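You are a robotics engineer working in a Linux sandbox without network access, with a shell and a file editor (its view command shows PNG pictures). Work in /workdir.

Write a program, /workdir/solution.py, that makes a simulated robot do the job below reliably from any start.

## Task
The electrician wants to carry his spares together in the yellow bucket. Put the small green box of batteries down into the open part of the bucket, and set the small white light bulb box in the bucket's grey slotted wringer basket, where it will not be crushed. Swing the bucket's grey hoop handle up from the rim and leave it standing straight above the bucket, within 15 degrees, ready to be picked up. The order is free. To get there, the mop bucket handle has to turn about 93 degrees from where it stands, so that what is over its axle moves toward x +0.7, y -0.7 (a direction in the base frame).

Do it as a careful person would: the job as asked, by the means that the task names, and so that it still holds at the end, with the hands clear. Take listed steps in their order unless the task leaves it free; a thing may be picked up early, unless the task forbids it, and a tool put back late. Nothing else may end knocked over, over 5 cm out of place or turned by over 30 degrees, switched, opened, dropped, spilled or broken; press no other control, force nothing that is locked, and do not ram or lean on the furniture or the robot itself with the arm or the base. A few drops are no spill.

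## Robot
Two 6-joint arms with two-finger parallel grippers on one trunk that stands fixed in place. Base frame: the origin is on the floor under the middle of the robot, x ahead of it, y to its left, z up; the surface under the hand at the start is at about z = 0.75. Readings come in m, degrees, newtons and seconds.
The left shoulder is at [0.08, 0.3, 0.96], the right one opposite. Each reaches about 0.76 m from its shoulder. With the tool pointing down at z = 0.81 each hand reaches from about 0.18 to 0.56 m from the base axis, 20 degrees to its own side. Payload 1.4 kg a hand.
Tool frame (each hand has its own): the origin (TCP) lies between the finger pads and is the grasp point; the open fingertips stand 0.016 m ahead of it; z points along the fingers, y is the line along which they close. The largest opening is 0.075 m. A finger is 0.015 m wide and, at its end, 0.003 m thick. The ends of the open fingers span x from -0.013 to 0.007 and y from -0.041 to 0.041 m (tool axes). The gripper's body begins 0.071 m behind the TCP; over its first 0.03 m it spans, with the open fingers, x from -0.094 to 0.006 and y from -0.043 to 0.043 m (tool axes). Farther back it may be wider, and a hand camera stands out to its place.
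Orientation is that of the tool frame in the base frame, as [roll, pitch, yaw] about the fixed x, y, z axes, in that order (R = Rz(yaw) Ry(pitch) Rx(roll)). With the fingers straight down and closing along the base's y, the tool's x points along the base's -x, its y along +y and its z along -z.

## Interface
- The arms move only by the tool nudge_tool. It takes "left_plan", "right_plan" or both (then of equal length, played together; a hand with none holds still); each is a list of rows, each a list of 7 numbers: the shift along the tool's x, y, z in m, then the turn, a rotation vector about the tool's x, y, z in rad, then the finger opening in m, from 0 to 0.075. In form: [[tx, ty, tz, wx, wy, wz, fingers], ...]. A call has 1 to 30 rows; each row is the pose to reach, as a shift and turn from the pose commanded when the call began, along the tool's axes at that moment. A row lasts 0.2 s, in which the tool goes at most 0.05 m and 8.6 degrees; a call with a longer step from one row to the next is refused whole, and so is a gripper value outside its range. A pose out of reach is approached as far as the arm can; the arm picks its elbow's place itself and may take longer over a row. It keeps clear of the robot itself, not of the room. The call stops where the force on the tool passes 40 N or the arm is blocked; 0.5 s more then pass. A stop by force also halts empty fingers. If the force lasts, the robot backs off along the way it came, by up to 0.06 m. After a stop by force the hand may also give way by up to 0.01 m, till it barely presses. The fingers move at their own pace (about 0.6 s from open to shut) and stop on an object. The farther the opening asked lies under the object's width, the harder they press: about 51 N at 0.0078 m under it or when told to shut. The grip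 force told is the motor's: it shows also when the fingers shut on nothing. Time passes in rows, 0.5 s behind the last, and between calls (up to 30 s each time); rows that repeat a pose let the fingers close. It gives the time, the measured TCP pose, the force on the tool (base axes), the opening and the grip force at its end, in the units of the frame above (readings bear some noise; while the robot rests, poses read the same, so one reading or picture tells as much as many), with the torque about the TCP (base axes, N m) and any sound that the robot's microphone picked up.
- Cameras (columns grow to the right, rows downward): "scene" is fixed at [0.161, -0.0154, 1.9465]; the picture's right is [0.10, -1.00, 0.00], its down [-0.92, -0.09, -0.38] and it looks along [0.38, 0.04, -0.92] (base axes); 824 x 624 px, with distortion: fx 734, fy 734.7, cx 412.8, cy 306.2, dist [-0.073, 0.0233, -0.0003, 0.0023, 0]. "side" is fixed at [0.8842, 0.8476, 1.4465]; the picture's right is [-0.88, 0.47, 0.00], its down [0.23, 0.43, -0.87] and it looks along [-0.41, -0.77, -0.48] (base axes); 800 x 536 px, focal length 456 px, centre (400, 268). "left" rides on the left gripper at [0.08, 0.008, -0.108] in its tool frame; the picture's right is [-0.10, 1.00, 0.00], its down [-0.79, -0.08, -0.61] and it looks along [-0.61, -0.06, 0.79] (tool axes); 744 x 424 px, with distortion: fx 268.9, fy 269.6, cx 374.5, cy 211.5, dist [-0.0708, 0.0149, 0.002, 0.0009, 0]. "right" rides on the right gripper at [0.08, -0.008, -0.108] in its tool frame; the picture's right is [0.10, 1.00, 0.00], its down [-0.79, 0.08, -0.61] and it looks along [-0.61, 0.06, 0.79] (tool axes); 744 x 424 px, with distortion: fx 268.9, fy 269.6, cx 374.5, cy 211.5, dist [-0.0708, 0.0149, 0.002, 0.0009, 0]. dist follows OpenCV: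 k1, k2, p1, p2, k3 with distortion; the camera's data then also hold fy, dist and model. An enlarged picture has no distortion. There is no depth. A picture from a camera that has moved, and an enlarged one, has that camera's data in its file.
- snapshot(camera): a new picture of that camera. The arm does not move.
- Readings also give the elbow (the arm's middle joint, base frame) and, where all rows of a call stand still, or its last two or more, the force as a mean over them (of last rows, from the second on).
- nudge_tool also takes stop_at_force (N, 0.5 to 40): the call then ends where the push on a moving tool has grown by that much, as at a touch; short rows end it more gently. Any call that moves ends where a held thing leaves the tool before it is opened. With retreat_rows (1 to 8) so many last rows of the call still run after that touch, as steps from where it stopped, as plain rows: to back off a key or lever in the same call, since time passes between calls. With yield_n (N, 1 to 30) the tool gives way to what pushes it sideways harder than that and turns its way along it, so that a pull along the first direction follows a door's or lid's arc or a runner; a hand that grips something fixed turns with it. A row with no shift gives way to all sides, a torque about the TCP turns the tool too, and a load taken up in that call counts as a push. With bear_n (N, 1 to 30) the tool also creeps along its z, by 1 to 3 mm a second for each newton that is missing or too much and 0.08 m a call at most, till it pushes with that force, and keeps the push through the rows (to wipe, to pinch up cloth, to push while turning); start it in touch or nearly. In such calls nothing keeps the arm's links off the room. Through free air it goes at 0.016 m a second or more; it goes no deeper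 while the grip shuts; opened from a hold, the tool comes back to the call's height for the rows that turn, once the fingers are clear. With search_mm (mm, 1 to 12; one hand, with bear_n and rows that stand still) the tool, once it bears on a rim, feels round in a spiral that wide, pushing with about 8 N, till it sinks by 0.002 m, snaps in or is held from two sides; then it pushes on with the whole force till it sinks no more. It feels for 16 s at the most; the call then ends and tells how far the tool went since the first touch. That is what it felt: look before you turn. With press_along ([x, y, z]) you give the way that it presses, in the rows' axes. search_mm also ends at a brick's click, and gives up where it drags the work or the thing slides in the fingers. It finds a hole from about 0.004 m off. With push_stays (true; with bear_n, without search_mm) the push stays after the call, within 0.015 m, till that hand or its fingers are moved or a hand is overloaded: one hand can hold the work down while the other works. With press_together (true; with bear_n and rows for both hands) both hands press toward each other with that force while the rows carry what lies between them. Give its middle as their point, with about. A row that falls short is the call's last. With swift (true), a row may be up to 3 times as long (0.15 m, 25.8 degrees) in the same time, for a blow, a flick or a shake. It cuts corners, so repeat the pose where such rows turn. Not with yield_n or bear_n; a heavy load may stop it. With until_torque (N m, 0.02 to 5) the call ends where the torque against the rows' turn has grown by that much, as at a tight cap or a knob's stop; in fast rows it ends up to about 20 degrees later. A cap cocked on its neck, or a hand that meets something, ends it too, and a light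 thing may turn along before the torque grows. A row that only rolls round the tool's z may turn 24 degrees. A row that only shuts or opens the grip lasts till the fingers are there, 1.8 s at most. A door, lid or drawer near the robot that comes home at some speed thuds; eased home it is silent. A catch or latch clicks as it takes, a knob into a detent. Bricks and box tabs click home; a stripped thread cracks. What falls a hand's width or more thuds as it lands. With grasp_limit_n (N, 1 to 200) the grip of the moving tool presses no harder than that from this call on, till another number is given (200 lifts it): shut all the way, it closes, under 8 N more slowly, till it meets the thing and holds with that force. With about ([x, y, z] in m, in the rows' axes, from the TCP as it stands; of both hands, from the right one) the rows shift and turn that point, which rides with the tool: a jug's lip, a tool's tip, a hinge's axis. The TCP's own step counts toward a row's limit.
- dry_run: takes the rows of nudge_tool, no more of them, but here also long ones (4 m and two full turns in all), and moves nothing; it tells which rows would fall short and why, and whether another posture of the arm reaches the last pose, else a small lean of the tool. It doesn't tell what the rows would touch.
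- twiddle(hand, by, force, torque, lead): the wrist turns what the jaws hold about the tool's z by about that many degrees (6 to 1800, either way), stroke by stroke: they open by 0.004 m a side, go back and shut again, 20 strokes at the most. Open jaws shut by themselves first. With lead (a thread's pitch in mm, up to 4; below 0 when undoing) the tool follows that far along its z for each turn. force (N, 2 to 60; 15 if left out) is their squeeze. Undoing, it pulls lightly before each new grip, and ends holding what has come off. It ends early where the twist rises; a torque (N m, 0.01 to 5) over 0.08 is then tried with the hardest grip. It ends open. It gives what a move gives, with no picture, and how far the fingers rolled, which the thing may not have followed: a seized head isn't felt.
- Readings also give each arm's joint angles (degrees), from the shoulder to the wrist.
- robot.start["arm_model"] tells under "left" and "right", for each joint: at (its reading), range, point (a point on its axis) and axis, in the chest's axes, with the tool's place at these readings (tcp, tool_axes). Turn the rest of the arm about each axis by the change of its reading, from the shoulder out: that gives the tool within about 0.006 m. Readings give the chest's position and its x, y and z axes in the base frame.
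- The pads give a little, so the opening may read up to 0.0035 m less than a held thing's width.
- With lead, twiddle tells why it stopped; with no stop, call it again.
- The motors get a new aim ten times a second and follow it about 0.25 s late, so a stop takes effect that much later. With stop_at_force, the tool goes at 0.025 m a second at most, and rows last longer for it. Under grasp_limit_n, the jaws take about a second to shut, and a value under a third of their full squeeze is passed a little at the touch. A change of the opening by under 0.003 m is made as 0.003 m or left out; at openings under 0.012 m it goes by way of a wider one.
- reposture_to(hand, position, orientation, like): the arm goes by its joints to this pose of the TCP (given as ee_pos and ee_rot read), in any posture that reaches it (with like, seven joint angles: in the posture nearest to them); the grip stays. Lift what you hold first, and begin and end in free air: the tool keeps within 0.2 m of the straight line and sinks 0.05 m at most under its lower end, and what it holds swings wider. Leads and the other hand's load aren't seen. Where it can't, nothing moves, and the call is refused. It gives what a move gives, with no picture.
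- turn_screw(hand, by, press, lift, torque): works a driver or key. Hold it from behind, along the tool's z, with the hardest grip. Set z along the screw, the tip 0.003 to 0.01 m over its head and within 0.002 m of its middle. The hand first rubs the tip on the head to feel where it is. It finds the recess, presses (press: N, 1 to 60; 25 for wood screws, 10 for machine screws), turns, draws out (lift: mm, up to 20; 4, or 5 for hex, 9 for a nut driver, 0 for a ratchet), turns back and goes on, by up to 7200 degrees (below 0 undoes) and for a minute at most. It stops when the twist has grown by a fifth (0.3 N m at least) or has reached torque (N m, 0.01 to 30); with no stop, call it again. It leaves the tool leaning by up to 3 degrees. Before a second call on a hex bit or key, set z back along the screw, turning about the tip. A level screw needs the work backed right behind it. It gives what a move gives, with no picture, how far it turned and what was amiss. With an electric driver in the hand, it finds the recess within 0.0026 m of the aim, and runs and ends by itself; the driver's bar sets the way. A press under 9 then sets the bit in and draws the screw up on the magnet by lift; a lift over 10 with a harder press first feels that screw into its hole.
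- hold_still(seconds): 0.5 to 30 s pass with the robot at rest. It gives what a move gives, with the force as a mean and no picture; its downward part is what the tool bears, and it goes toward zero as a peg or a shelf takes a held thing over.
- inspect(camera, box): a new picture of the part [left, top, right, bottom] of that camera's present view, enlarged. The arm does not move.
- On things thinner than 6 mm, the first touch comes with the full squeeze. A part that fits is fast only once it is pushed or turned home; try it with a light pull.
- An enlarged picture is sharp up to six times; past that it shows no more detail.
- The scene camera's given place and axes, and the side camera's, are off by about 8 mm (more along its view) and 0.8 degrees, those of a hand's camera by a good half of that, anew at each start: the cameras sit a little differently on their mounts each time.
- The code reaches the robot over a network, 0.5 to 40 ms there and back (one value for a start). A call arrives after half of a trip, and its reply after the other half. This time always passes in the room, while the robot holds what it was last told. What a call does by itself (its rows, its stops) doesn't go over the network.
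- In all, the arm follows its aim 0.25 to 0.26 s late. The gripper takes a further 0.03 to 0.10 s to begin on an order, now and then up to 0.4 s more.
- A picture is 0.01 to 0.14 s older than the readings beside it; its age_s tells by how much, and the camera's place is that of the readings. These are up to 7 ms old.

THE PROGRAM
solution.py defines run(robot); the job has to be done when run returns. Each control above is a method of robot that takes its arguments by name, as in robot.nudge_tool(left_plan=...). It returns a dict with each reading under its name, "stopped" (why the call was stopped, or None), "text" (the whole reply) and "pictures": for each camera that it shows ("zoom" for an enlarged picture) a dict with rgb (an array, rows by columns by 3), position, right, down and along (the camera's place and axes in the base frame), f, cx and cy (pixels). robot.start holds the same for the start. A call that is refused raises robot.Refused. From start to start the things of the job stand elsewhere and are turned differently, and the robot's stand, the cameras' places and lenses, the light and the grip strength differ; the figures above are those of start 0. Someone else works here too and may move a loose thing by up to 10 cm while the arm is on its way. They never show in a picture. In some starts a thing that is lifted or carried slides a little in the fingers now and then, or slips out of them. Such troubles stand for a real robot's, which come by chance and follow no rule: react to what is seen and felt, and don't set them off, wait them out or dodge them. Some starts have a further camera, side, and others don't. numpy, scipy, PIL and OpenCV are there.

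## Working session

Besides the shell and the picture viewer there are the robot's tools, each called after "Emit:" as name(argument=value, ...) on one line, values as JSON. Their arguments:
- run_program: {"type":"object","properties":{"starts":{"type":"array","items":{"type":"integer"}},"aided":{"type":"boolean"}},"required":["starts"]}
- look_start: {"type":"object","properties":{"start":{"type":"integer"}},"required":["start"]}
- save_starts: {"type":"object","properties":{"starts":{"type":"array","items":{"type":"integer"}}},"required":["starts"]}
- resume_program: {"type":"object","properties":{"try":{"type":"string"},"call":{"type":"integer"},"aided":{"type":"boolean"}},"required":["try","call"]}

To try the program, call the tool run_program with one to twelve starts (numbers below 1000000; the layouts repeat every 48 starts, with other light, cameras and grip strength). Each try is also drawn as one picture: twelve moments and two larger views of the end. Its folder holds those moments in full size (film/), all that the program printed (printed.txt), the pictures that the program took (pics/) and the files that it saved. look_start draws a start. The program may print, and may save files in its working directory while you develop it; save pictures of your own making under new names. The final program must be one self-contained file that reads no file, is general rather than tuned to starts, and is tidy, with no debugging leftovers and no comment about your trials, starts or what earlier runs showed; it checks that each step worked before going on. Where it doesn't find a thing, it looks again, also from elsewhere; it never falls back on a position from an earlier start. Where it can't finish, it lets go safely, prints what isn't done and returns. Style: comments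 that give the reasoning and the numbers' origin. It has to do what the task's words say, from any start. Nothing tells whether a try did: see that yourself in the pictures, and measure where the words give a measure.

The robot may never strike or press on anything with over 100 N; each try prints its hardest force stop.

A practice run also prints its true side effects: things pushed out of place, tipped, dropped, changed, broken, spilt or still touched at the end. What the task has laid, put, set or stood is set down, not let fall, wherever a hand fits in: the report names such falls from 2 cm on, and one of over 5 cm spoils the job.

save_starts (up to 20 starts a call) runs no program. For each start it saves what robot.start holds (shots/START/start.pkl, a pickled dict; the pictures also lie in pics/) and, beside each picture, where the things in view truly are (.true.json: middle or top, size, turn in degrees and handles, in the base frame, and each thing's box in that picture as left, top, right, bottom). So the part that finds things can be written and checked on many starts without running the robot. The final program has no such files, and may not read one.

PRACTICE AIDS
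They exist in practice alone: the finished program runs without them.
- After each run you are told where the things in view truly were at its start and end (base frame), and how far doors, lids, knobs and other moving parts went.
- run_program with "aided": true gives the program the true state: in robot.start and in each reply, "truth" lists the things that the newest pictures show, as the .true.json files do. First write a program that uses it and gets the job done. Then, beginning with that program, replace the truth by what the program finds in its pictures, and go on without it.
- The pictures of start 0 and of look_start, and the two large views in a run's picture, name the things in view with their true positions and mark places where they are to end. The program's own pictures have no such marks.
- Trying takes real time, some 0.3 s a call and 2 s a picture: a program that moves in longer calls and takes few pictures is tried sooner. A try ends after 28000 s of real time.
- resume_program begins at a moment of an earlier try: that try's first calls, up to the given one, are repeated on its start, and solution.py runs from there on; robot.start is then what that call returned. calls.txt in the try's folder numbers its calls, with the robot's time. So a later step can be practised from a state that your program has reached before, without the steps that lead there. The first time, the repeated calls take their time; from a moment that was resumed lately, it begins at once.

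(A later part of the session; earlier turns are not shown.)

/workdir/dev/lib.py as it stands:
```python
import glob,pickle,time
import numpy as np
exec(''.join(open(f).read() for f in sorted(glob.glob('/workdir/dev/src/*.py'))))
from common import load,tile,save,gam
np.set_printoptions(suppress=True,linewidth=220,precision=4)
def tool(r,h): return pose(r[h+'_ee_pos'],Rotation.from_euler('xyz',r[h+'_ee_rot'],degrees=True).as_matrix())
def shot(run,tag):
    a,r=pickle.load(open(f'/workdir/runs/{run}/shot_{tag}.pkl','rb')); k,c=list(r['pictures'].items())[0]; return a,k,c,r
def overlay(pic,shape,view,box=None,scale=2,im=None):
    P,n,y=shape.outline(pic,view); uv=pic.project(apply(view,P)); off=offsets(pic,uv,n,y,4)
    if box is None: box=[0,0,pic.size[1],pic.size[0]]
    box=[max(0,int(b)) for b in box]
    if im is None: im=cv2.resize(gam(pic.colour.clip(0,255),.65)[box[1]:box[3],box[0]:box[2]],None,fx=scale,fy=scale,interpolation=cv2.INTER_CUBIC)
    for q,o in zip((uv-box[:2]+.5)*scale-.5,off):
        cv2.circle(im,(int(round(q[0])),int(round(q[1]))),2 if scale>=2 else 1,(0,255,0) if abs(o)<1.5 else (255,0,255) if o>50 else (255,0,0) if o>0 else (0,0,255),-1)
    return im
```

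```bash
cd /workdir; cat dev/src/b_vision.py
```

```text
# ---------------------------------------------------------------- pictures

def sample(image, uv):
    """The image's values at the points uv, interpolated."""
    flat = np.asarray(uv, np.float32).reshape(-1, 2)
    # cv2.remap takes maps of limited size only, so fold the list into rows.
    folded = np.resize(flat, (len(flat) // 1000 + 1, 1000, 2))
    out = cv2.remap(image, folded, None, cv2.INTER_LINEAR, borderMode=cv2.BORDER_REPLICATE)
    return out.reshape(-1, *image.shape[2:])[:len(flat)].reshape(*np.shape(uv)[:-1], *image.shape[2:])


def yellowness(colour):
    """About 0.3 on the bucket and under 0.15 on wood; a ratio, so that shade does not change it."""
    r, g, b = np.moveaxis(colour, -1, 0)
    return (np.minimum(r, g) - b - 0.5 * np.abs(g - 0.8 * r)) / (r + g + 10)


class Edges:
    """Edge points of a picture with their normals, searchable by place and direction."""
    BINS = 16

    def __init__(self, uv, normal, size):
        self.uv, self.normal, self.size, self.fields = uv, normal, size, None

    def distance(self, uv, normal):
        """Pixels from each of uv to the nearest edge that faces about the same way."""
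        height, width = self.size
        if self.fields is None:
            self.fields = np.empty((self.BINS, height, width), np.float32)
            for k in range(self.BINS):
                angle = 2 * np.pi * k / self.BINS
                col, row = self.uv[self.normal @ [np.cos(angle), np.sin(angle)] > 0.94].round().astype(int).T
                free = np.ones(self.size, np.uint8)
                free[row, col] = 0
                self.fields[k] = np.minimum(cv2.distanceTransform(free, cv2.DIST_L2, 3), 99)
        k = np.round(np.arctan2(normal[..., 1], normal[..., 0]) / (2 * np.pi) * self.BINS).astype(int) % self.BINS
        col, row = np.moveaxis(uv.round().astype(int), -1, 0)
        return self.fields[k, row.clip(0, height - 1), col.clip(0, width - 1)]

    def offset(self, uv, normal, reach):
        """Pixels along each normal to the nearest like edge; 99 where there is none within reach."""
        if not len(self.uv) or not len(uv):
            return np.full(len(uv), 99.0)
        weight = 2.2 * reach  # so that a normal which is 26 degrees off is out of reach
        tree = cKDTree(np.hstack([self.uv, weight * self.normal]), balanced_tree=False)
        far, k = tree.query(np.hstack([uv, weight * normal]))
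        return np.where(far < reach, ((self.uv[k] - uv) * normal).sum(1), 99.0)


class Picture:
    """One camera picture: its lens, its told pose and its edges."""

    def __init__(self, data):
        self.colour = cv2.GaussianBlur(np.asarray(data["rgb"], np.float32), (0, 0), 1.0)
        self.size = self.colour.shape[:2]
        self.focal = np.array([data["f"], data.get("fy") or data["f"]])
        self.centre = np.array([data["cx"], data["cy"]])
        self.dist = np.zeros(5) if data.get("dist") is None else np.array(data["dist"], float)
        axes = np.array([data["right"], data["down"], data["along"]], float).T
        self.pose = pose(data["position"], Rotation.from_matrix(axes).as_matrix())
        self.hidden = np.zeros(self.size, np.uint8)
        uv, normal = self.find_edges()
        self.plain = Edges(np.vstack([uv, uv]), np.vstack([normal, -normal]), self.size)
        # Yellow edges have their normals pointing out of the yellow.
        back, front = (yellowness(sample(self.colour, uv + d * normal)) for d in (-3, 3))
        keep = (np.maximum(back, front) > 0.17) & (np.minimum(back, front) < 0.21) & (np.abs(back - front) > 0.06)
        self.yellow = Edges(uv[keep], (normal * np.sign(back - front)[:, None])[keep], self.size)

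    def find_edges(self):
        """Ridges of the colour gradient, placed between pixels by a parabola."""
        gx, gy = (cv2.Sobel(self.colour, cv2.CV_32F, k, 1 - k, scale=1 / 8) for k in (1, 0))
        xx, yy, xy = (gx * gx).sum(2), (gy * gy).sum(2), (gx * gy).sum(2)
        strength = np.sqrt((xx + yy + np.hypot(xx - yy, 2 * xy)) / 2)
        # Most of a picture is flat, so the median gradient is its grain.
        row, col = np.nonzero(strength[3:-3, 3:-3] > max(1.5, 2 * np.median(strength)))
        row, col = row + 3, col + 3
        angle = 0.5 * np.arctan2(2 * xy[row, col], xx[row, col] - yy[row, col])
        uv, normal = np.stack([col, row], 1).astype(float), np.stack([np.cos(angle), np.sin(angle)], 1)
        low, mid, high = sample(strength, uv - normal), strength[row, col], sample(strength, uv + normal)
        k = (mid > low) & (mid >= high)
        return uv[k] + normal[k] * (0.5 * (low - high)[k] / (low + high - 2 * mid)[k])[:, None], normal[k]

    def distort(self, xy):
        k1, k2, p1, p2, k3 = self.dist
        x, y = xy[..., 0], xy[..., 1]
        r = x * x + y * y
        gain = 1 + r * (k1 + r * (k2 + r * k3))
        return np.stack([x * gain + 2 * p1 * x * y + p2 * (r + 2 * x * x),
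                         y * gain + 2 * p2 * x * y + p1 * (r + 2 * y * y)], -1)

    def project(self, points):
        """Pixels of points in the camera's frame."""
        xy = points[..., :2] / np.maximum(points[..., 2:], 0.005)
        return self.distort(xy.clip(-3, 3)) * self.focal + self.centre

    def rays(self, uv):
        """Directions in the camera's frame of the pixels uv."""
        xy = seen = (np.asarray(uv) - self.centre) / self.focal
        for _ in range(10):
            xy = xy + seen - self.distort(xy)
        return np.concatenate([xy, np.ones_like(xy[..., :1])], -1)

    def shows(self, uv):
        height, width = self.size
        col, row = np.moveaxis(uv.round().astype(int), -1, 0)
        inside = (col > 4) & (col < width - 5) & (row > 4) & (row < height - 5)
        return inside & (self.hidden[row.clip(0, height - 1), col.clip(0, width - 1)] == 0)


# ---------------------------------------------------------------- shapes

UNSURE, YELLOW, GREY = -1, 1, 2  # labels of faces; an edge next to an UNSURE face is not used


def grid_faces(grid):
    return np.stack([grid[:-1, :-1], grid[:-1, 1:], grid[1:, 1:], grid[1:, :-1]], 2).reshape(-1, 4, 3)


def patch(corners, n=6):
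    """A four-cornered patch as n by n faces."""
    a, b, c, d = np.asarray(corners, float)
    s, t = np.meshgrid(*[np.linspace(0, 1, n + 1)] * 2)
    s, t = s[..., None], t[..., None]
    return grid_faces((1 - t) * (a + s * (b - a)) + t * (d + s * (c - d)))


def cuboid(low, high, n=6):
    """The six sides of a box, each as n by n faces."""
    corners = np.array([[x, y, z] for x in (low[0], high[0]) for y in (low[1], high[1]) for z in (low[2], high[2])])
    sides = ((0, 1, 3, 2), (4, 5, 7, 6), (0, 1, 5, 4), (2, 3, 7, 6), (0, 2, 6, 4), (1, 3, 7, 5))
    return [patch(corners[list(side)], n) for side in sides]


def swept(profile, centre=0.0, arc=360, n=48):
    """A profile of (half length, half width, height) swept round an oval."""
    a, b, z = np.asarray(profile, float).T[..., None]
    t = np.radians(np.linspace(0, arc, n + 1))
    return grid_faces(np.stack([centre + a * np.cos(t), b * np.sin(t), z + 0 * t], -1))


class Shape:
    """A rigid thing as small labelled faces, of which it tells the outline that a camera sees."""

    def __init__(self, parts):
        self.faces = np.concatenate([faces for faces, _ in parts])
        self.labels = np.concatenate([np.full(len(faces), label) for faces, label in parts])
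        start, end = self.faces.reshape(-1, 3), np.roll(self.faces, -1, 1).reshape(-1, 3)
        keys = np.column_stack([((start + end) / 2 + 1e-7).round(5), self.labels.repeat(4)])
        _, self.first, self.shared = np.unique(keys, axis=0, return_index=True, return_inverse=True)
        self.start, self.end = start[self.first], end[self.first]

    def draw(self, picture, view):
        """Which face each pixel shows (-1 for none), painted from far to near, and how far each face is."""
        points = apply(view, self.faces)
        corners = (16 * picture.project(points)).round().astype(np.int32)
        far = np.linalg.norm(points.mean(1), axis=1)
        image = np.full(picture.size, -1, np.int32)
        order = np.argsort(-far)
        for k in order[points[order, :, 2].min(1) > 0.005]:
            cv2.fillConvexPoly(image, corners[k], int(k), cv2.LINE_8, 4)
        return image, far

    def outline(self, picture, view):
        """Points of the visible outline, their normals in the picture, and which of them bound yellow."""
        image, far = self.draw(picture, view)
        corners = picture.project(apply(view, self.faces))
        along = np.roll(corners, -1, 1) - corners
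        outward = unit(along[..., ::-1] * [1, -1])
        outward *= np.sign((outward * (corners + along / 2 - corners.mean(1, keepdims=True))).sum(2, keepdims=True))
        # The faces at an edge lie on both sides of it within a surface, and on one side at an outline.
        normal = np.zeros((len(self.first), 2))
        np.add.at(normal, self.shared.ravel(), outward.reshape(-1, 2))
        length = np.linalg.norm(along, axis=2).ravel()[self.first].clip(0, 150)
        length *= (np.linalg.norm(normal, axis=1) > 0.5) & (apply(view, self.start)[:, 2] > 0.02)
        # One point every 4 pixels along those edges.
        at = np.interp(np.arange(2, length.sum() - 1, 4), np.r_[0, length.cumsum()], np.arange(len(length) + 1))
        edge = at.astype(int)
        points = self.start[edge] + (self.end - self.start)[edge] * (at % 1)[:, None]
        uv = picture.project(apply(view, points))
        keep = picture.shows(uv)
        points, uv, face, normal = points[keep], uv[keep], self.first[edge[keep]] // 4, unit(normal[edge[keep]])
        inner, outer = (image[tuple((uv + d * normal).round().astype(int).T[::-1])] for d in (-1.5, 2.5))
        own, beyond = self.labels[face], np.where(outer < 0, 0, self.labels[outer])
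        keep = ((inner >= 0) & (self.labels[inner] == own) & (far[inner] > far[face] - 0.06) & (beyond != own)
                & ((outer < 0) | (far[outer] > far[face] - 0.005)) & (own != UNSURE) & (beyond != UNSURE))
        normal[beyond == YELLOW] *= -1
        self.at=at[picture.shows(picture.project(apply(view,self.start[edge] + (self.end - self.start)[edge] * (at % 1)[:, None])))][keep] #DEV
        return points[keep], normal[keep], ((own == YELLOW) | (beyond == YELLOW))[keep]


def search(shape, picture, view, spread, rng):
    """The step of a shape's pose, of covariance spread, that lays its outline best on the edges.

    Random poses are drawn, and drawn again round the best of them, with an ever sharper measure.
    """
    points, normal, yellow = shape.outline(picture, view)
    if len(points) < 10:
        return np.zeros(6)
    k = rng.permutation(len(points))[:130]
    points, normal, yellow = points[k], normal[k], yellow[k]
    # Colour makes a yellow edge far less likely to be mistaken than a plain one.
    weights = np.where(yellow, 3.0, 1.0) / np.where(yellow, 3.0, 1.0).sum()
    values, vectors = np.linalg.eigh(spread)
    root = vectors * np.sqrt(values.clip(0))
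    draws = rng.normal(size=(3000, 6))
    for blur, scatter in ((7, 0.4), (5, 0.25), (3.5, 0.14), (2.5, 0.07), (2, 0)):
        steps = draws @ root.T
        moved = points @ Rotation.from_rotvec(steps[:, 3:]).as_matrix().transpose(0, 2, 1) + steps[:, None, :3]
        uv = picture.project(apply(view, moved))
        far = np.empty(uv.shape[:2])
        for edges, k in ((picture.yellow, yellow), (picture.plain, ~yellow)):
            if k.any():
                far[:, k] = edges.distance(uv[:, k], normal[k])
        merit = 1 / (1 + (far / blur) ** 2) @ weights - 0.003 * (draws ** 2).sum(1)
        best = draws[np.argsort(-merit)[:40]]
        draws = np.vstack([best, best.repeat(25, 0) + scatter * rng.normal(size=(1000, 6))])
    return root @ best[0]


def derivative(view_of, x):
    """How a shape's pose steps, in its own frame, with each of the unknowns x."""
    back = inverse(view_of(x))
    return np.stack([step_of(back @ view_of(x + 1e-5 * e)) for e in np.eye(len(x))], 1) / 1e-5


def offsets(picture, uv, normal, yellow, reach):
    out = np.empty(len(uv))
    for edges, k in ((picture.yellow, yellow), (picture.plain, ~yellow)):
        out[k] = edges.offset(uv[k], normal[k], reach)
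    return out


def fit(shape, picture, view_of, mean, cov, tries=2):
    """Fits unknowns x, on which the shape's pose view_of(x) before the camera depends, to the edges.

    mean and cov are what is known of x beforehand. Returns the share of the outline that
    then lies within 1.5 pixels of an edge, and the new mean and cov.
    """
    rng = np.random.default_rng(0)
    start = derivative(view_of, mean)
    spread = start @ cov @ start.T
    prior = np.linalg.inv(cov)
    best = 0.0, mean, cov
    for _ in range(tries):
        step = search(shape, picture, view_of(mean), spread, rng)
        x = mean + cov @ start.T @ np.linalg.solve(spread + 1e-10 * np.eye(6), step)
        for k, reach in enumerate((8, 8, 6, 4, 4, 3, 3, 3)):
            view = view_of(x)
            if k % 2 == 0:
                points, normal, yellow = shape.outline(picture, view)
                slope = derivative(view_of, x)
            if len(points) < 20:
                break
            uv = picture.project(apply(view, points))
            off = offsets(picture, uv, normal, yellow, reach)
            jac = np.stack([((picture.project(apply(view @ nudged(1e-5 * e), points)) - uv) * normal).sum(1)
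                            for e in np.eye(6)], 1) @ slope / 1e-5
            # Neighbouring points err together: count the outline as 60 measures of reach / 4 pixels.
            weight = 60 / max(len(off), 60) / (reach / 4) ** 2 / (1 + (2.5 * off / reach) ** 2) ** 2 * (off < 99)
            information = jac.T @ (jac * weight[:, None]) + prior
            x = x + np.linalg.solve(information, jac.T @ (weight * off) - prior @ (x - mean))
        else:
            share = np.mean(np.abs(off) < 1.5)
            if share > best[0]:
                best = share, x, np.linalg.inv(information)
    return best
```

```bash
cd /workdir; cat dev/src/c_models.py dev/src/d_boxes.py; cat dev/t12.py
```

```text
class Fingers:
    """The outline of the open fingers as their own camera sees it: a target to calibrate that camera."""
    # Chains of corners, measured from many hand pictures: (x, distance outside the pad, z) in the
    # tool frame. The first chains belong to the finger away from the camera's side, the others to the near one.
    FAR = ([(.0058, .003, .016), (.0062, .0075, -.0121), (.0066, .0246, -.054), (.0067, .0246, -.0618)],
           [(.004, 0, .016), (-.0076, 0, .015), (-.0454, 0, -.0397)],
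           [(.0006, -.0017, -.0711), (-.0009, -.0326, -.0703)])
    NEAR = ([(.0051, .0031, .016), (.006, .0073, -.0114), (.0053, .0237, -.0491), (.0039, .0249, -.0651)],
            [(-.0078, 0, .0158), (-.0411, 0, -.0378)],
            [(.0069, -.032, -.064), (.0069, -.013, -.0641)])

    def __init__(self, side):
        chains = [(np.array(chain) + [0, OPEN / 2, 0]) * [1, sign * side, 1]
                  for sign, group in ((-1, self.FAR), (1, self.NEAR)) for chain in group]
        start, along = np.vstack([c[:-1] for c in chains]), np.vstack([np.diff(c, axis=0) for c in chains])
        self.along = along.repeat(8, 0)
        self.points = start.repeat(8, 0) + self.along * np.tile(np.linspace(0.12, 0.88, 8), len(start))[:, None]

    def outline(self, picture, view):
        here, ahead = (picture.project(apply(view, self.points + d * self.along)) for d in (0, 0.01))
        return self.points, unit(ahead - here)[:, ::-1] * [1, -1], np.zeros(len(here), bool)


OPEN = 0.075
def mount(sg):
    al=unit(np.array([-.6092,-.06*sg,.7908])); r=unit(np.array([-.098*sg,.995,0])); r=unit(r-al*(r@al))
    return pose((.08,.008*sg,-.108),np.stack([r,np.cross(al,r),al],1))
def forward(q,sg):
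    return (shift(.06,.3*sg,.96)@turn('z',-sg*q[0])@shift(x=.02)@turn('y',q[1])@shift(z=.264)@turn('y',q[2])@shift(-.06,0,.245)@turn('y',q[3])@shift(z=.0739)
        @turn('x',-sg*(q[4]-90))@turn('z',-sg*q[5])@shift(.044,0,.1665))
S={'la': 0.1853, 'lb': 0.1358, 'lw': 0.0033, 'lz': 1.0122, 'lh': 0.0058, 'a0': 0.1573, 'b0': 0.1153, 'a1': 0.1739, 'b1': 0.1326, 'cu': -0.0649, 'r0': 0.0632, 'r1': 0.1046, 'cz': 0.9073, 'ra': 0.1119, 'rb': 0.1119, 'rz': 1.0393, 'rh': 0.0028, 'ha': 0.1959, 'hb': 0.1437, 'hw': 0.008, 'hh': 0.0035, 'hz': 0.996, 'cv': 0.1317, 'cw': 0.0242, 'ct': 1.0383, 'cb': 1.0173, 'ce': 0.1932, 'e': 0., 'e0': 0.}
def section(a,b,z,w,h,c=.0015):
    """A ring's profile: a rectangle of half sizes w and h with cut corners."""
    return [(a+i,b+i,z+j) for i,j in ((w,c-h),(w,h-c),(w-c,h),(c-w,h),(-w,h-c),(-w,c-h),(c-w,-h),(w-c,-h),(w,c-h))]
def bucket_parts(ang=93,S=S):
    wall=swept(np.vstack([np.linspace((0,0,.75),(S['a0'],S['b0'],.75),4)[:-1],np.linspace((S['a0'],S['b0'],.75),(S['a1']+.04*(S['a1']-S['a0']),S['b1']+.04*(S['b1']-S['b0']),1.01),12)]))
    lip=swept(section(S['la'],S['lb'],S['lz'],S['lw'],S['lh']),n=72)
    cone=swept(np.vstack([[(0,0,S['cz'])],np.linspace((S['r0'],S['r0']-S['e0'],S['cz']),(S['r1'],S['r1']-S['e'],1.035),7)]),S['cu'],n=40)
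    rim=swept(section(S['ra']-.004,S['rb']-.004,S['rz'],.004,S['rh']),S['cu'])
    clips=sum((cuboid(lo,hi,3) for lo,hi in (((S['cu']-S['cw'],.108,S['cb']),(S['cu']+S['cw'],S['cv'],S['ct'])),((S['cu']-S['cw'],-S['cv'],S['cb']),(S['cu']+S['cw'],-.108,S['ct'])),((-S['ce'],-S['cw'],S['cb']),(-.174,S['cw'],S['ct'])))),[])
    hoop=apply(shift(z=S['hz'])@turn('x',90-ang),swept(section(S['ha'],S['hb'],0,S['hw'],S['hh']),arc=180,n=40))
    return [(wall,YELLOW),(lip,YELLOW),(cone,GREY),(rim,GREY),(np.concatenate(clips),GREY),(hoop,GREY+1)]
def hide_hand(pic,M,w,box=None):
    for s in (-1,1):
        P=np.array([(.009,-.002,.019),(.009,.006,.019),(.009,.028,-.05),(.009,.028,-.075),(-.012,-.002,.019),(-.09,-.002,-.06),(.009,-.002,-.075)])
        uv=pic.project(apply(inverse(M),(P+[0,w/2,0])*[1,s,1])); cv2.fillConvexPoly(pic.hidden,cv2.convexHull(uv.astype(np.int32)),1)
    uv=pic.project(apply(inverse(M),[(.009,-.06,-.06),(.009,.06,-.06),(.02,.06,-.11),(.02,-.06,-.11)])); cv2.fillConvexPoly(pic.hidden,uv.astype(np.int32),1)
MS=np.diag([.003,.003,.006,.005,.005,.005])**2
def calibrate(pic,sg):
    s,x,C=fit(Fingers(sg),pic,lambda x:inverse(mount(sg)@nudged(x)),np.zeros(6),MS); return s,mount(sg)@nudged(x),x

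TABLE = 0.75


def ramp(x, low, high):
    return np.clip((x - low) / (high - low), 0, 1)


def green(colour):
    r, g, b = np.moveaxis(np.log(colour + 6), -1, 0)
    return ramp(g - r, -0.02, 0.1) * ramp(g - b, 0.15, 0.3)


def blue(colour):
    r, _, b = np.moveaxis(np.log(colour + 6), -1, 0)
    return ramp(b - r, 0.0, 0.25)


def pale(colour):
    """White card, also in the warm shade: brighter than the floor and less brown than the table."""
    r, _, b = np.moveaxis(np.log(colour + 6), -1, 0)
    return ramp(b, 3.3, 3.9) * ramp(r - b, 0.6, 0.25) * ramp(r - b, -0.2, 0.0)


class Box:
    """A carton: a cuboid round its own middle, with a main colour and perhaps a blue band under its top."""

    def __init__(self, name, size, colour, band=False):
        self.name, self.size, self.colour, self.band = name, np.array(size), colour, band
        self.normals = np.vstack([np.eye(3), -np.eye(3)])
        sides = [(i, j) for i in range(6) for j in range(i) if (i - j) % 3]
        steps = np.linspace(-0.82, 0.82, 8)[:, None]
        # Points along the twelve edges, with the two sides that meet there.
        self.sides = np.repeat(sides, 8, 0)
        along = np.cross(self.normals[self.sides[:, 0]], self.normals[self.sides[:, 1]])
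        self.along, self.points = along, (self.normals[self.sides].sum(1) + along * np.tile(steps, (12, 1))) * self.size / 2
        # Nine spots on each side, and three on the band of each upright side.
        grid = np.array([(a, b) for a in (-0.6, 0, 0.6) for b in (-0.6, 0, 0.6)])
        self.spots = np.vstack([np.insert(grid, k % 3, self.normals[k].sum(), 1) for k in range(6)]) * self.size / 2
        self.spot_side = np.arange(6).repeat(9)
        self.on_band = (self.spot_side % 3 != 2) & (self.spots[:, 2] > 0.01) & band
        self.spots[self.on_band, 2] = self.size[2] / 2 - 0.005

    def seen(self, picture, views):
        """For many poses: how squarely each side is seen, and the edge points' pixels, normals and weights."""
        turned, middle = views[:, :3, :3].transpose(0, 2, 1), views[:, None, :3, 3]
        facing = -(self.normals @ turned * unit(self.normals * self.size / 2 @ turned + middle)).sum(2)
        uv, ahead = (picture.project((self.points + d * self.along) @ turned + middle) for d in (0, 0.004))
        normal = unit(ahead - uv)[..., ::-1] * [1, -1]
        length = np.linalg.norm(ahead - uv, axis=2) * np.abs(self.along @ self.size)
        pair = facing[:, self.sides]
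        # An edge between two visible sides shows only by shading, so it counts less than the outline.
        weight = length * (pair.max(2) > 0) * np.where(pair.min(2) > 0, 0.4, 1.0)
        return facing, uv, normal, weight

    def outline(self, picture, view):
        _, uv, normal, weight = (a[0] for a in self.seen(picture, view[None]))
        keep = (weight > 0.15 * weight.max()) & picture.shows(uv)
        return self.points[keep], normal[keep], np.zeros(keep.sum(), bool)

    def likeness(self, picture, views, blur):
        """From 0 to 1, how well the picture shows the box at each of the poses."""
        facing, uv, normal, weight = self.seen(picture, views)
        shown = picture.shows(uv)
        weight = weight / weight.sum(1, keepdims=True).clip(1e-9)
        near = lambda at: 1 / (1 + (picture.plain.distance(at, normal) / blur) ** 2)
        # Print and slots have edges everywhere: an edge counts less when there are more just outside it.
        outward = normal * np.sign((normal * (uv - uv.mean(1, keepdims=True))).sum(2, keepdims=True))
        outside = uv + (2.5 * blur + 2) * outward
        edges = (weight * np.where(shown, near(uv) * (1 - 0.5 * near(outside)), 0.35)).sum(1)
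        spots = picture.project(self.spots @ views[:, :3, :3].transpose(0, 2, 1) + views[:, None, :3, 3])
        colours, area = sample(picture.colour, spots), facing[:, self.spot_side].clip(0) * picture.shows(spots)
        inside = (self.colour(colours) * area * ~self.on_band).sum(1) / ((area * ~self.on_band).sum(1) + 0.5)
        around = (weight * self.colour(sample(picture.colour, outside))).sum(1)
        band = (blue(colours) * area * self.on_band).sum(1) / ((area * self.on_band).sum(1) + 0.5)
        return edges * (0.3 + 0.7 * ramp(inside, 0, 0.6)) * (1 - 0.4 * around) * (1 + 0.3 * band)

    def resting(self, upright):
        """The box's pose on the table over the origin, with its own axis number upright pointing up."""
        lying = (turn("y", -90) , turn("x", 90), np.eye(4))[upright]
        return shift(z=TABLE + self.size[upright] / 2) @ lying

    def candidates(self, picture, camera, near, radius, upright=2, count=3):
        """The likeliest places (x, y, yaw) within radius of the point near, as (likeness, place)."""
        rest, base = self.resting(upright), inverse(camera)
        rng = np.random.default_rng(0)

        def views(places):
            poses = np.tile(np.eye(4), (len(places), 1, 1))
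            poses[:, :3, :3] = Rotation.from_rotvec(np.radians(places[:, 2:]) * UP).as_matrix()
            poses[:, :2, 3] = places[:, :2]
            return base @ poses @ rest

        grid = near[:2] + np.mgrid[-radius:radius:0.008, -radius:radius:0.008].reshape(2, -1).T
        middles = apply(base, np.insert(grid, 2, rest[2, 3], 1))
        uv = picture.project(middles)
        tint = cv2.blur(self.colour(picture.colour), (7, 7))
        keep = picture.shows(uv) & (middles[:, 2] > 0.05) & (np.linalg.norm(grid - near[:2], axis=1) < radius)
        grid = grid[keep & (sample(tint, uv) > 0.15)]
        if not len(grid):
            return []
        pixel = np.median(np.linalg.norm(middles[keep], axis=1)) / picture.focal[0]
        period = 90 if self.band and upright == 2 else 360 if self.band else 180
        places = np.array([(x, y, yaw) for x, y in grid for yaw in range(0, period, 15)])
        merit = np.concatenate([self.likeness(picture, views(part), max(2, 0.004 / pixel))
                                for part in np.array_split(places, len(places) // 2000 + 1)])
        found = []
        for _ in range(3 * count):
            if merit.max() <= 0:
                break
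            best = places[merit.argmax()]
            merit[(np.linalg.norm(places[:, :2] - best[:2], axis=1) < 0.02) & (np.abs(wrap(places[:, 2] - best[2], period)) < 40)] = 0
            for scatter in (1.0, 0.5, 0.2):
                trials = np.vstack([best, best + scatter * rng.normal(size=(150, 3)) * [0.004, 0.004, 6]])
                likeness = self.likeness(picture, views(trials), max(1.2, 0.002 / pixel))
                best = trials[likeness.argmax()]
            found.append((likeness.max(), best))
        return sorted(found, key=lambda item: -item[0])[:count]


BATTERY = Box("battery box", (0.08, 0.04, 0.06), green)
BULB = Box("bulb box", (0.05, 0.05, 0.1), pale, band=True)


def bucket_guess(picture):
    """A rough place of the bucket in a fixed camera's picture: where its lip and basket explain the colours."""
    t = np.radians(np.arange(0, 360, 10))
    ring = lambda a, b, z, centre=0.0: np.stack([centre + a * np.cos(t), b * np.sin(t), z + 0 * t], 1)
    open_part = np.array([(u, v, 1.01) for u in (0.08, 0.11, 0.14) for v in (-0.06, -0.03, 0, 0.03, 0.06)])
    wanted = [(open_part, 1.0), (ring(0.183, 0.133, 1.015)[np.cos(t) > 0], 1.0),
              (ring(0.1, 0.1, 1.04, -0.065), -1.0), (ring(0.06, 0.06, 1.04, -0.065), -0.5), (ring(0.2, 0.15, 1.0), -0.3)]
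    points = np.vstack([p for p, _ in wanted])
    weights = np.concatenate([np.full(len(p), w / len(p)) for p, w in wanted])
    yellow = cv2.GaussianBlur(ramp(yellowness(picture.colour), 0.15, 0.22), (0, 0), 2)
    r, _, b = np.moveaxis(np.log(picture.colour + 6), -1, 0)
    grey = cv2.GaussianBlur(ramp(r - b, 0.35, 0.2) * ramp(b, 3.6, 4.0), (0, 0), 2)
    grid = np.mgrid[0.2:0.9:0.015, -0.5:0.5:0.015].reshape(2, -1).T
    found = []
    for yaw in range(0, 360, 10):
        world = apply(turn("z", yaw), points) + np.insert(grid, 2, 0, 1)[:, None]
        uv = picture.project(apply(inverse(picture.pose), world))
        merit = sample(yellow, uv) @ weights + sample(grey, uv) @ (-weights * (weights < -0.01))
        found.append((merit.max(), np.r_[grid[merit.argmax()], yaw]))
    return max(found, key=lambda item: item[0])
from lib import *
import sys
sh=Shape(bucket_parts()); ims=[]
for s in range(int(sys.argv[1]),48,2):
    st,tr=load(s); pic=Picture(st['pictures']['scene']); t0=time.time(); bt=np.r_[tr['mop bucket']['centre'][:2],45]
    m,g=bucket_guess(pic); t1=time.time()
    share,x,C=fit(sh,pic,lambda x:inverse(pic.pose@nudged(x[3:]))@standing(x[:3]),np.r_[g,np.zeros(6)],np.diag([.02,.02,12,.004,.004,.009,.007,.007,.007])**2); t2=time.time()
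    cam=pic.pose@nudged(x[3:]); pic.hidden[sh.draw(pic,inverse(cam)@standing(x[:3]))[0]>=0]=1
    o='%2d guess %.2f %s fit %.2f %s'%(s,m,((g-bt)*[1e3,1e3,1]).round(),share,((x[:3]-bt)*[1e3,1e3,1]).round(1))
    for box,near,r,per in((BATTERY,np.array([.55,.2]),.45,180),(BULB,np.array([.35,-.2]),.35,90)):
        T=np.r_[tr[box.name]['centre'][:2],tr[box.name]['yaw']] if box.name in tr else np.r_[apply(standing(bt),[-.276,.097,0])[:2],45]
        c=box.candidates(pic,cam,near,r); o+=' |'
        for l,p in c: d=p-T-np.r_[(x[:3]-bt)[:2],0]; o+=' %.2f'%l+('(%d,%d,%d)'%(d[0]*1e3,d[1]*1e3,wrap(d[2],per)) if np.hypot(*d[:2])<.04 else '[%.2f,%.2f]'%tuple(p[:2]))
    print(o,'%.1f %.1f %.1f'%(t1-t0,t2-t1,time.time()-t2),flush=True)
```

```bash
cd /workdir; cat solution.py; cat dev/dry.py
```

```text
import numpy as np, pickle, cv2, faulthandler, sys
faulthandler.dump_traceback_later(1200, exit=True, file=sys.__stderr__)
from scipy.spatial.transform import Rotation as Rot
def rx(a): return Rot.from_rotvec([a,0,0]).as_matrix()
def ry(a): return Rot.from_rotvec([0,a,0]).as_matrix()
def rz(a): return Rot.from_rotvec([0,0,a]).as_matrix()
U=np.array([.7071,.7071,0]); V=np.array([-.7071,.7071,0]); Z=np.array([0,0,1.])
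def fk(q,sg=1):
    q=np.radians(np.asarray(q,float))
    R1=rz(-sg*q[0]); S=np.array([0.06,0.3*sg,0.96])+R1@np.array([0.02,0,0])
    E=S+R1@ry(q[1])@np.array([0,0,.264]); W=E+R1@ry(q[1]+q[2])@np.array([-0.06,0,0.245])
    R4=R1@ry(q[1]+q[2]+q[3]); X=W+R4@np.array([0,0,0.0739])
    R6=R4@rx(-sg*(q[4]-np.pi/2))@rz(-sg*q[5])
    return X+R6@np.array([0.044,0,0.1665]),R6
def ik(p,R,sg=1):
    X=p-R@np.array([0.044,0,0.1665])-[0.06,0.3*sg,0.96]
    a=np.arctan2(X[1],X[0]); M=rz(-a)@R
    ph=np.arctan2(M[0,2],M[2,2])%(2*np.pi); b=-np.arcsin(M[1,2]); c=np.arctan2(M[1,0],M[1,1])
    r=np.hypot(X[0],X[1])-.02-.0739*np.sin(ph); h=X[2]-.0739*np.cos(ph)
    L1,L2=.264,np.hypot(.06,.245); ce=(r*r+h*h-L1*L1-L2*L2)/(2*L1*L2)
    if abs(ce)>1: return None
    e=np.arccos(ce); q2=np.arctan2(r,h)-np.arctan2(L2*np.sin(e),L1+L2*np.cos(e)); q3=e+np.arctan2(.06,.245)
    return np.degrees([-sg*a,q2,q3,ph-q2-q3,np.pi/2-sg*b,-sg*c])
def toolR(az,tilt,roll=0):
    return rz(np.radians(az))@ry(np.radians(180-tilt))@rz(np.radians(roll))
class Arm:
    def __init__(s,robot,name):
        s.robot=robot; s.n=name; s.sg=1 if name=='left' else -1; s.r=robot.start; s.w=.075; s.p,s.R=s.read()
    def read(s): return np.array(s.r[s.n+'_ee_pos']),Rot.from_euler('xyz',s.r[s.n+'_ee_rot'],degrees=True).as_matrix()
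    def q(s): return np.array(s.r[s.n+'_joint angles'])[[0,1,3,4,5,6]]
    def log(s,tag=''):
        p,R=s.read(); r=s.r
        print(tag,'t',r['t'],'p',p,'err',((p-s.p)*1000).round(1),'rot',np.degrees(Rot.from_matrix(R@s.R.T).as_rotvec()).round(1),'F',r[s.n+'_wrist_force'],'w',r[s.n+'_grip_width'],r[s.n+'_grasp_force'],'q',s.q(),r['stopped'] or '',{k:v for k,v in r.items() if not k.startswith(('left_','right_','chest','left joints','right joints')) and k not in('t','text','pictures','stopped','truth')} or '')
    def repost(s,p,R):
        s.r=s.robot.reposture_to(hand=s.n,position=list(p),orientation=list(Rot.from_matrix(R).as_euler('xyz',degrees=True))); s.p,s.R=np.array(p),R; s.log('repost')
    def play(s,poses,tag='',**kw):
        for i in range(0,len(poses),30):
            ch=poses[i:i+30]
            rows=[[*map(float,s.R.T@(p-s.p)),*map(float,Rot.from_matrix(s.R.T@R).as_rotvec()),s.w] for p,R in ch]
            s.r=s.robot.nudge_tool(**{s.n+'_plan':rows},**kw); s.p,s.R=ch[-1]; s.log(tag)
            if s.r['stopped']: s.p,s.R=s.read(); return False
        return True
    def line(s,p,R=None,step=.025,turn=6,tag='line',**kw):
        R=s.R if R is None else R; p=np.array(p); w=Rot.from_matrix(s.R.T@R).as_rotvec()
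        n=int(max(1,np.ceil(np.linalg.norm(p-s.p)/step),np.ceil(np.degrees(np.linalg.norm(w))/turn)))
        return s.play([(s.p+(p-s.p)*k/n,s.R@Rot.from_rotvec(w*k/n).as_matrix()) for k in range(1,n+1)],tag,**kw)
    def joint(s,q,step=.03,turn=6,tag='joint',**kw):
        q0=ik(s.p,s.R,s.sg)
        if q0 is None or q is None: raise RuntimeError('out of reach')
        q=np.array(q,float)
        for n in range(1,90):
            ps=[fk(q0+(q-q0)*k/n,s.sg) for k in range(n+1)]
            if all(np.linalg.norm(a[0]-b[0])<step and np.degrees(Rot.from_matrix(a[1].T@b[1]).magnitude())<turn for a,b in zip(ps,ps[1:])): break
        return s.play(ps[1:],tag,**kw)
    def grip(s,w,n=1,**kw):
        s.w=w; return s.play([(s.p,s.R)]*n,'grip',**kw)
def truth(r):
    t={}
    for x in r['truth']:
        t['goal' if 'top' in x and x['name']=='mop bucket' else x['name']]=x
    return t
def bframe(r):
    t=truth(r)['mop bucket']; return np.array(t['centre'])*[1,1,0],np.radians(t['yaw']+180)
def settle(A,p,R,n=2,tag='settle'):
    for _ in range(n):
        pm,Rm=A.read(); A.line(A.p+(p-pm),R@Rm.T@A.R,tag=tag)
def rimpose(B,yaw,psi=25,tilt=58,z=1.012):
    a,b=.182,.133; t=np.arctan(b/a*np.tan(np.radians(psi)))
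    return B+rz(yaw)@[a*np.cos(t),b*np.sin(t),z],toolR(np.degrees(yaw)+psi-90,tilt)
from scipy.optimize import least_squares
def viewq(target,q5,q6,dist,z):
    def f(x):
        p,R=fk([*x,q5,q6]); c=p+R@[.08,.008,-.108]; d=R.T@(target-c); n=np.linalg.norm(d)
        return np.r_[(d/n-[-.27,-.03,.96])*3,n-dist,c[2]-z,max(0,x[3]-82)*.02]
    return [*least_squares(f,[25,10,60,70],bounds=([-20,-40,35,-80],[70,70,160,85]),max_nfev=60).x,q5,q6]
def bulbposes(b,B,yaw):
    c=B+rz(yaw)@[-.065,0,0]; d=c-[.06,-.3,0]; az=np.degrees(np.arctan2(d[1],d[0])); n=d/np.linalg.norm(d)
    for t in range(28,50,2):
        p=c-n*.03+Z*.995; q=ik(p,toolR(az,t),-1)
        if q is not None and q[2]>40: break
    return b-U*.012+Z*.036,toolR(45,t),p,toolR(az,t),t
def easy(p,az,t0,sg):
    for t in range(t0,90,2):
        q=ik(p,toolR(az,t),sg)
        if q is not None and q[2]>35 and q[3]<82: return q
def run(robot):
    L=Arm(robot,'left'); A=Arm(robot,'right'); B,yaw=bframe(robot.start); tr=truth(robot.start)
    def shot(cam,tag,arm=L):
        r=robot.snapshot(camera=cam); t=truth(r); b=t.get('mop bucket'); h=t.get('mop bucket handle')
        print('SHOT',tag,b and (b['centre'],b['yaw'],b['tilt']),h and h['now'],t.get('bulb box',{}).get('centre')); pickle.dump((arm.r,r),open(f'shot_{tag}.pkl','wb')); return r
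    for n in ('battery box','bulb box'):
        x=[t for t in robot.start['truth'] if t['name']==n][0]; c=robot.start['pictures']['scene']; P=np.array(x['centre'])-c['position']
        u,v=c['cx']+c['f']*(P@c['right'])/(P@c['along']),c['cy']+c['f']*(P@c['down'])/(P@c['along'])
        pickle.dump(robot.inspect(camera='scene',box=[max(0,int(u-80)),max(0,int(v-60)),min(823,int(u+80)),min(623,int(v+60))]),open(f'zoom_{n[:3]}.pkl','wb'))
    b=np.array(tr['battery box']['centre']); d=b-[.06,.3,0]; az=np.degrees(np.arctan2(d[1],d[0]))
    L.joint(ik(L.p+Z*.1,L.R))
    for k,(back,z,t) in enumerate([(.12,.90,45),(.08,.85,60)]):
        L.joint(ik(b*[1,1,0]-rz(np.radians(az))[:,0]*back+Z*z,toolR(az,t))); shot('left','bat%d'%k)
    L.joint([0,10,70,55,90,0])
    for k,(q5,q6) in enumerate([(90,0),(90,45),(70,45),(68,85),(110,20)]):
        L.joint(viewq(B+Z*1.0,q5,q6,.36,1.25),step=.045,turn=8); shot('left','v%d'%k)
    L.joint([0,0,75,55,90,0],step=.045,turn=8)
    g,Rg,p,Rp,t=bulbposes(np.array(tr['bulb box']['centre']),B,yaw); print('tilt',t)
    A.line(A.p+Z*.1-[.03,0,0]); A.joint(ik(g-Rg[:,2]*.05+Z*.06,Rg,-1)); shot('right','bulb0',A)
    A.line(g-Rg[:,2]*.05); settle(A,g-Rg[:,2]*.05,Rg,1); r=shot('right','bulb1',A)
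    g,Rg,p,Rp,t=bulbposes(np.array(truth(r)['bulb box']['centre']),B,yaw)
    A.line(g+A.p-A.read()[0],step=.012); shot('right','bulb2',A); A.grip(0,grasp_limit_n=10)
    az=np.degrees(np.arctan2(Rp[1,2],Rp[0,2])); A.line(g+Z*.10-U*.01); A.joint(easy(g+Z*.33-U*.01,45,t,-1)); shot('right','bulb3',A); A.joint(easy(p+Z*.17,az,t,-1)); shot('right','bulb4',A); A.joint(easy(p+Z*.09,az,t,-1))
    A.joint(easy(p+Z*.03,az,t,-1),step=.02); shot('right','bulb5',A); A.line(p-Z*.005,step=.007); A.grip(.07); A.line(A.p-Rp[:,2]*.04); A.joint(easy(p+Z*.12-Rp[:,2]*.05,az,t,-1)); shot('right','bulb6',A)
    A.joint([-10,-10,100,50,90,0],step=.045,turn=8)
    hp=lambda a,r=.143: B+rz(yaw)@[0,r*np.sin(np.radians(a)),.996+r*np.cos(np.radians(a))]
    R=toolR(np.degrees(yaw)-90+5,88,-90); p=hp(93,.154); L.w=.04
    L.joint(ik(p-R[:,2]*.06,R),step=.045,turn=8); settle(L,p-R[:,2]*.06,R,1); shot('left','hoop0')
    off=L.p-L.read()[0]; L.line(p+off,step=.01); shot('left','hoop1'); L.grip(0,grasp_limit_n=15); shot('side','hoop2')
    off=L.p-p
    for a0 in (93,62,31):
        L.play([(hp(a)+off-R[:,2]*.011,R) for a in np.linspace(a0,a0-31,7)[1:]],'hoop'); shot('side','hoop%d'%a0)
    L.grip(.04); L.line(L.p-R[:,2]*.08); shot('left','end'); shot('scene','end2')
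# offline check of a practice program against an ideal robot
import sys,faulthandler,os
from common import *
import importlib.util
sp=importlib.util.spec_from_file_location('sol','/workdir/solution.py'); m=importlib.util.module_from_spec(sp); sp.loader.exec_module(m)
faulthandler.dump_traceback_later(60,exit=True); os.makedirs('/tmp/dry',exist_ok=True); os.chdir('/tmp/dry')
class R:
    def __init__(s,k):
        s.start,tr=load(k); s.start['truth']=[t for n,t in tr.items()]; s.st=dict(s.start); s.n=0
    def nudge_tool(s,**kw):
        for h,sg in(('left',1),('right',-1)):
            if h+'_plan' in kw:
                p0,R0=pose(s.st,h); pp,RR=p0,R0
                for r in kw[h+'_plan']:
                    p,Rm=p0+R0@r[:3],R0@Rot.from_rotvec(r[3:6]).as_matrix(); q=m.ik(p,Rm,sg); s.n+=1
                    assert np.linalg.norm(p-pp)<.0501 and Rot.from_matrix(Rm@RR.T).magnitude()<.151
                    if q is None or abs(q[3])>88 or abs(q[4]-90)>88 or abs(q[5])>118 or q[2]>175: print('LIMIT',h,q,file=sys.stderr)
                    pp,RR=p,Rm
                s.st=dict(s.st); s.st[h+'_ee_pos']=list(p); s.st[h+'_ee_rot']=list(Rot.from_matrix(Rm).as_euler('xyz',degrees=True)); s.st[h+'_joint angles']=list(np.insert(q,2,0).round())
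        s.st.pop('arm_model',0); return s.st
    def snapshot(s,**k): return s.st
    inspect=snapshot
for k in map(int,sys.argv[1:]):
    r=R(k); m.run(r); print('rows',r.n,file=sys.stderr)
```

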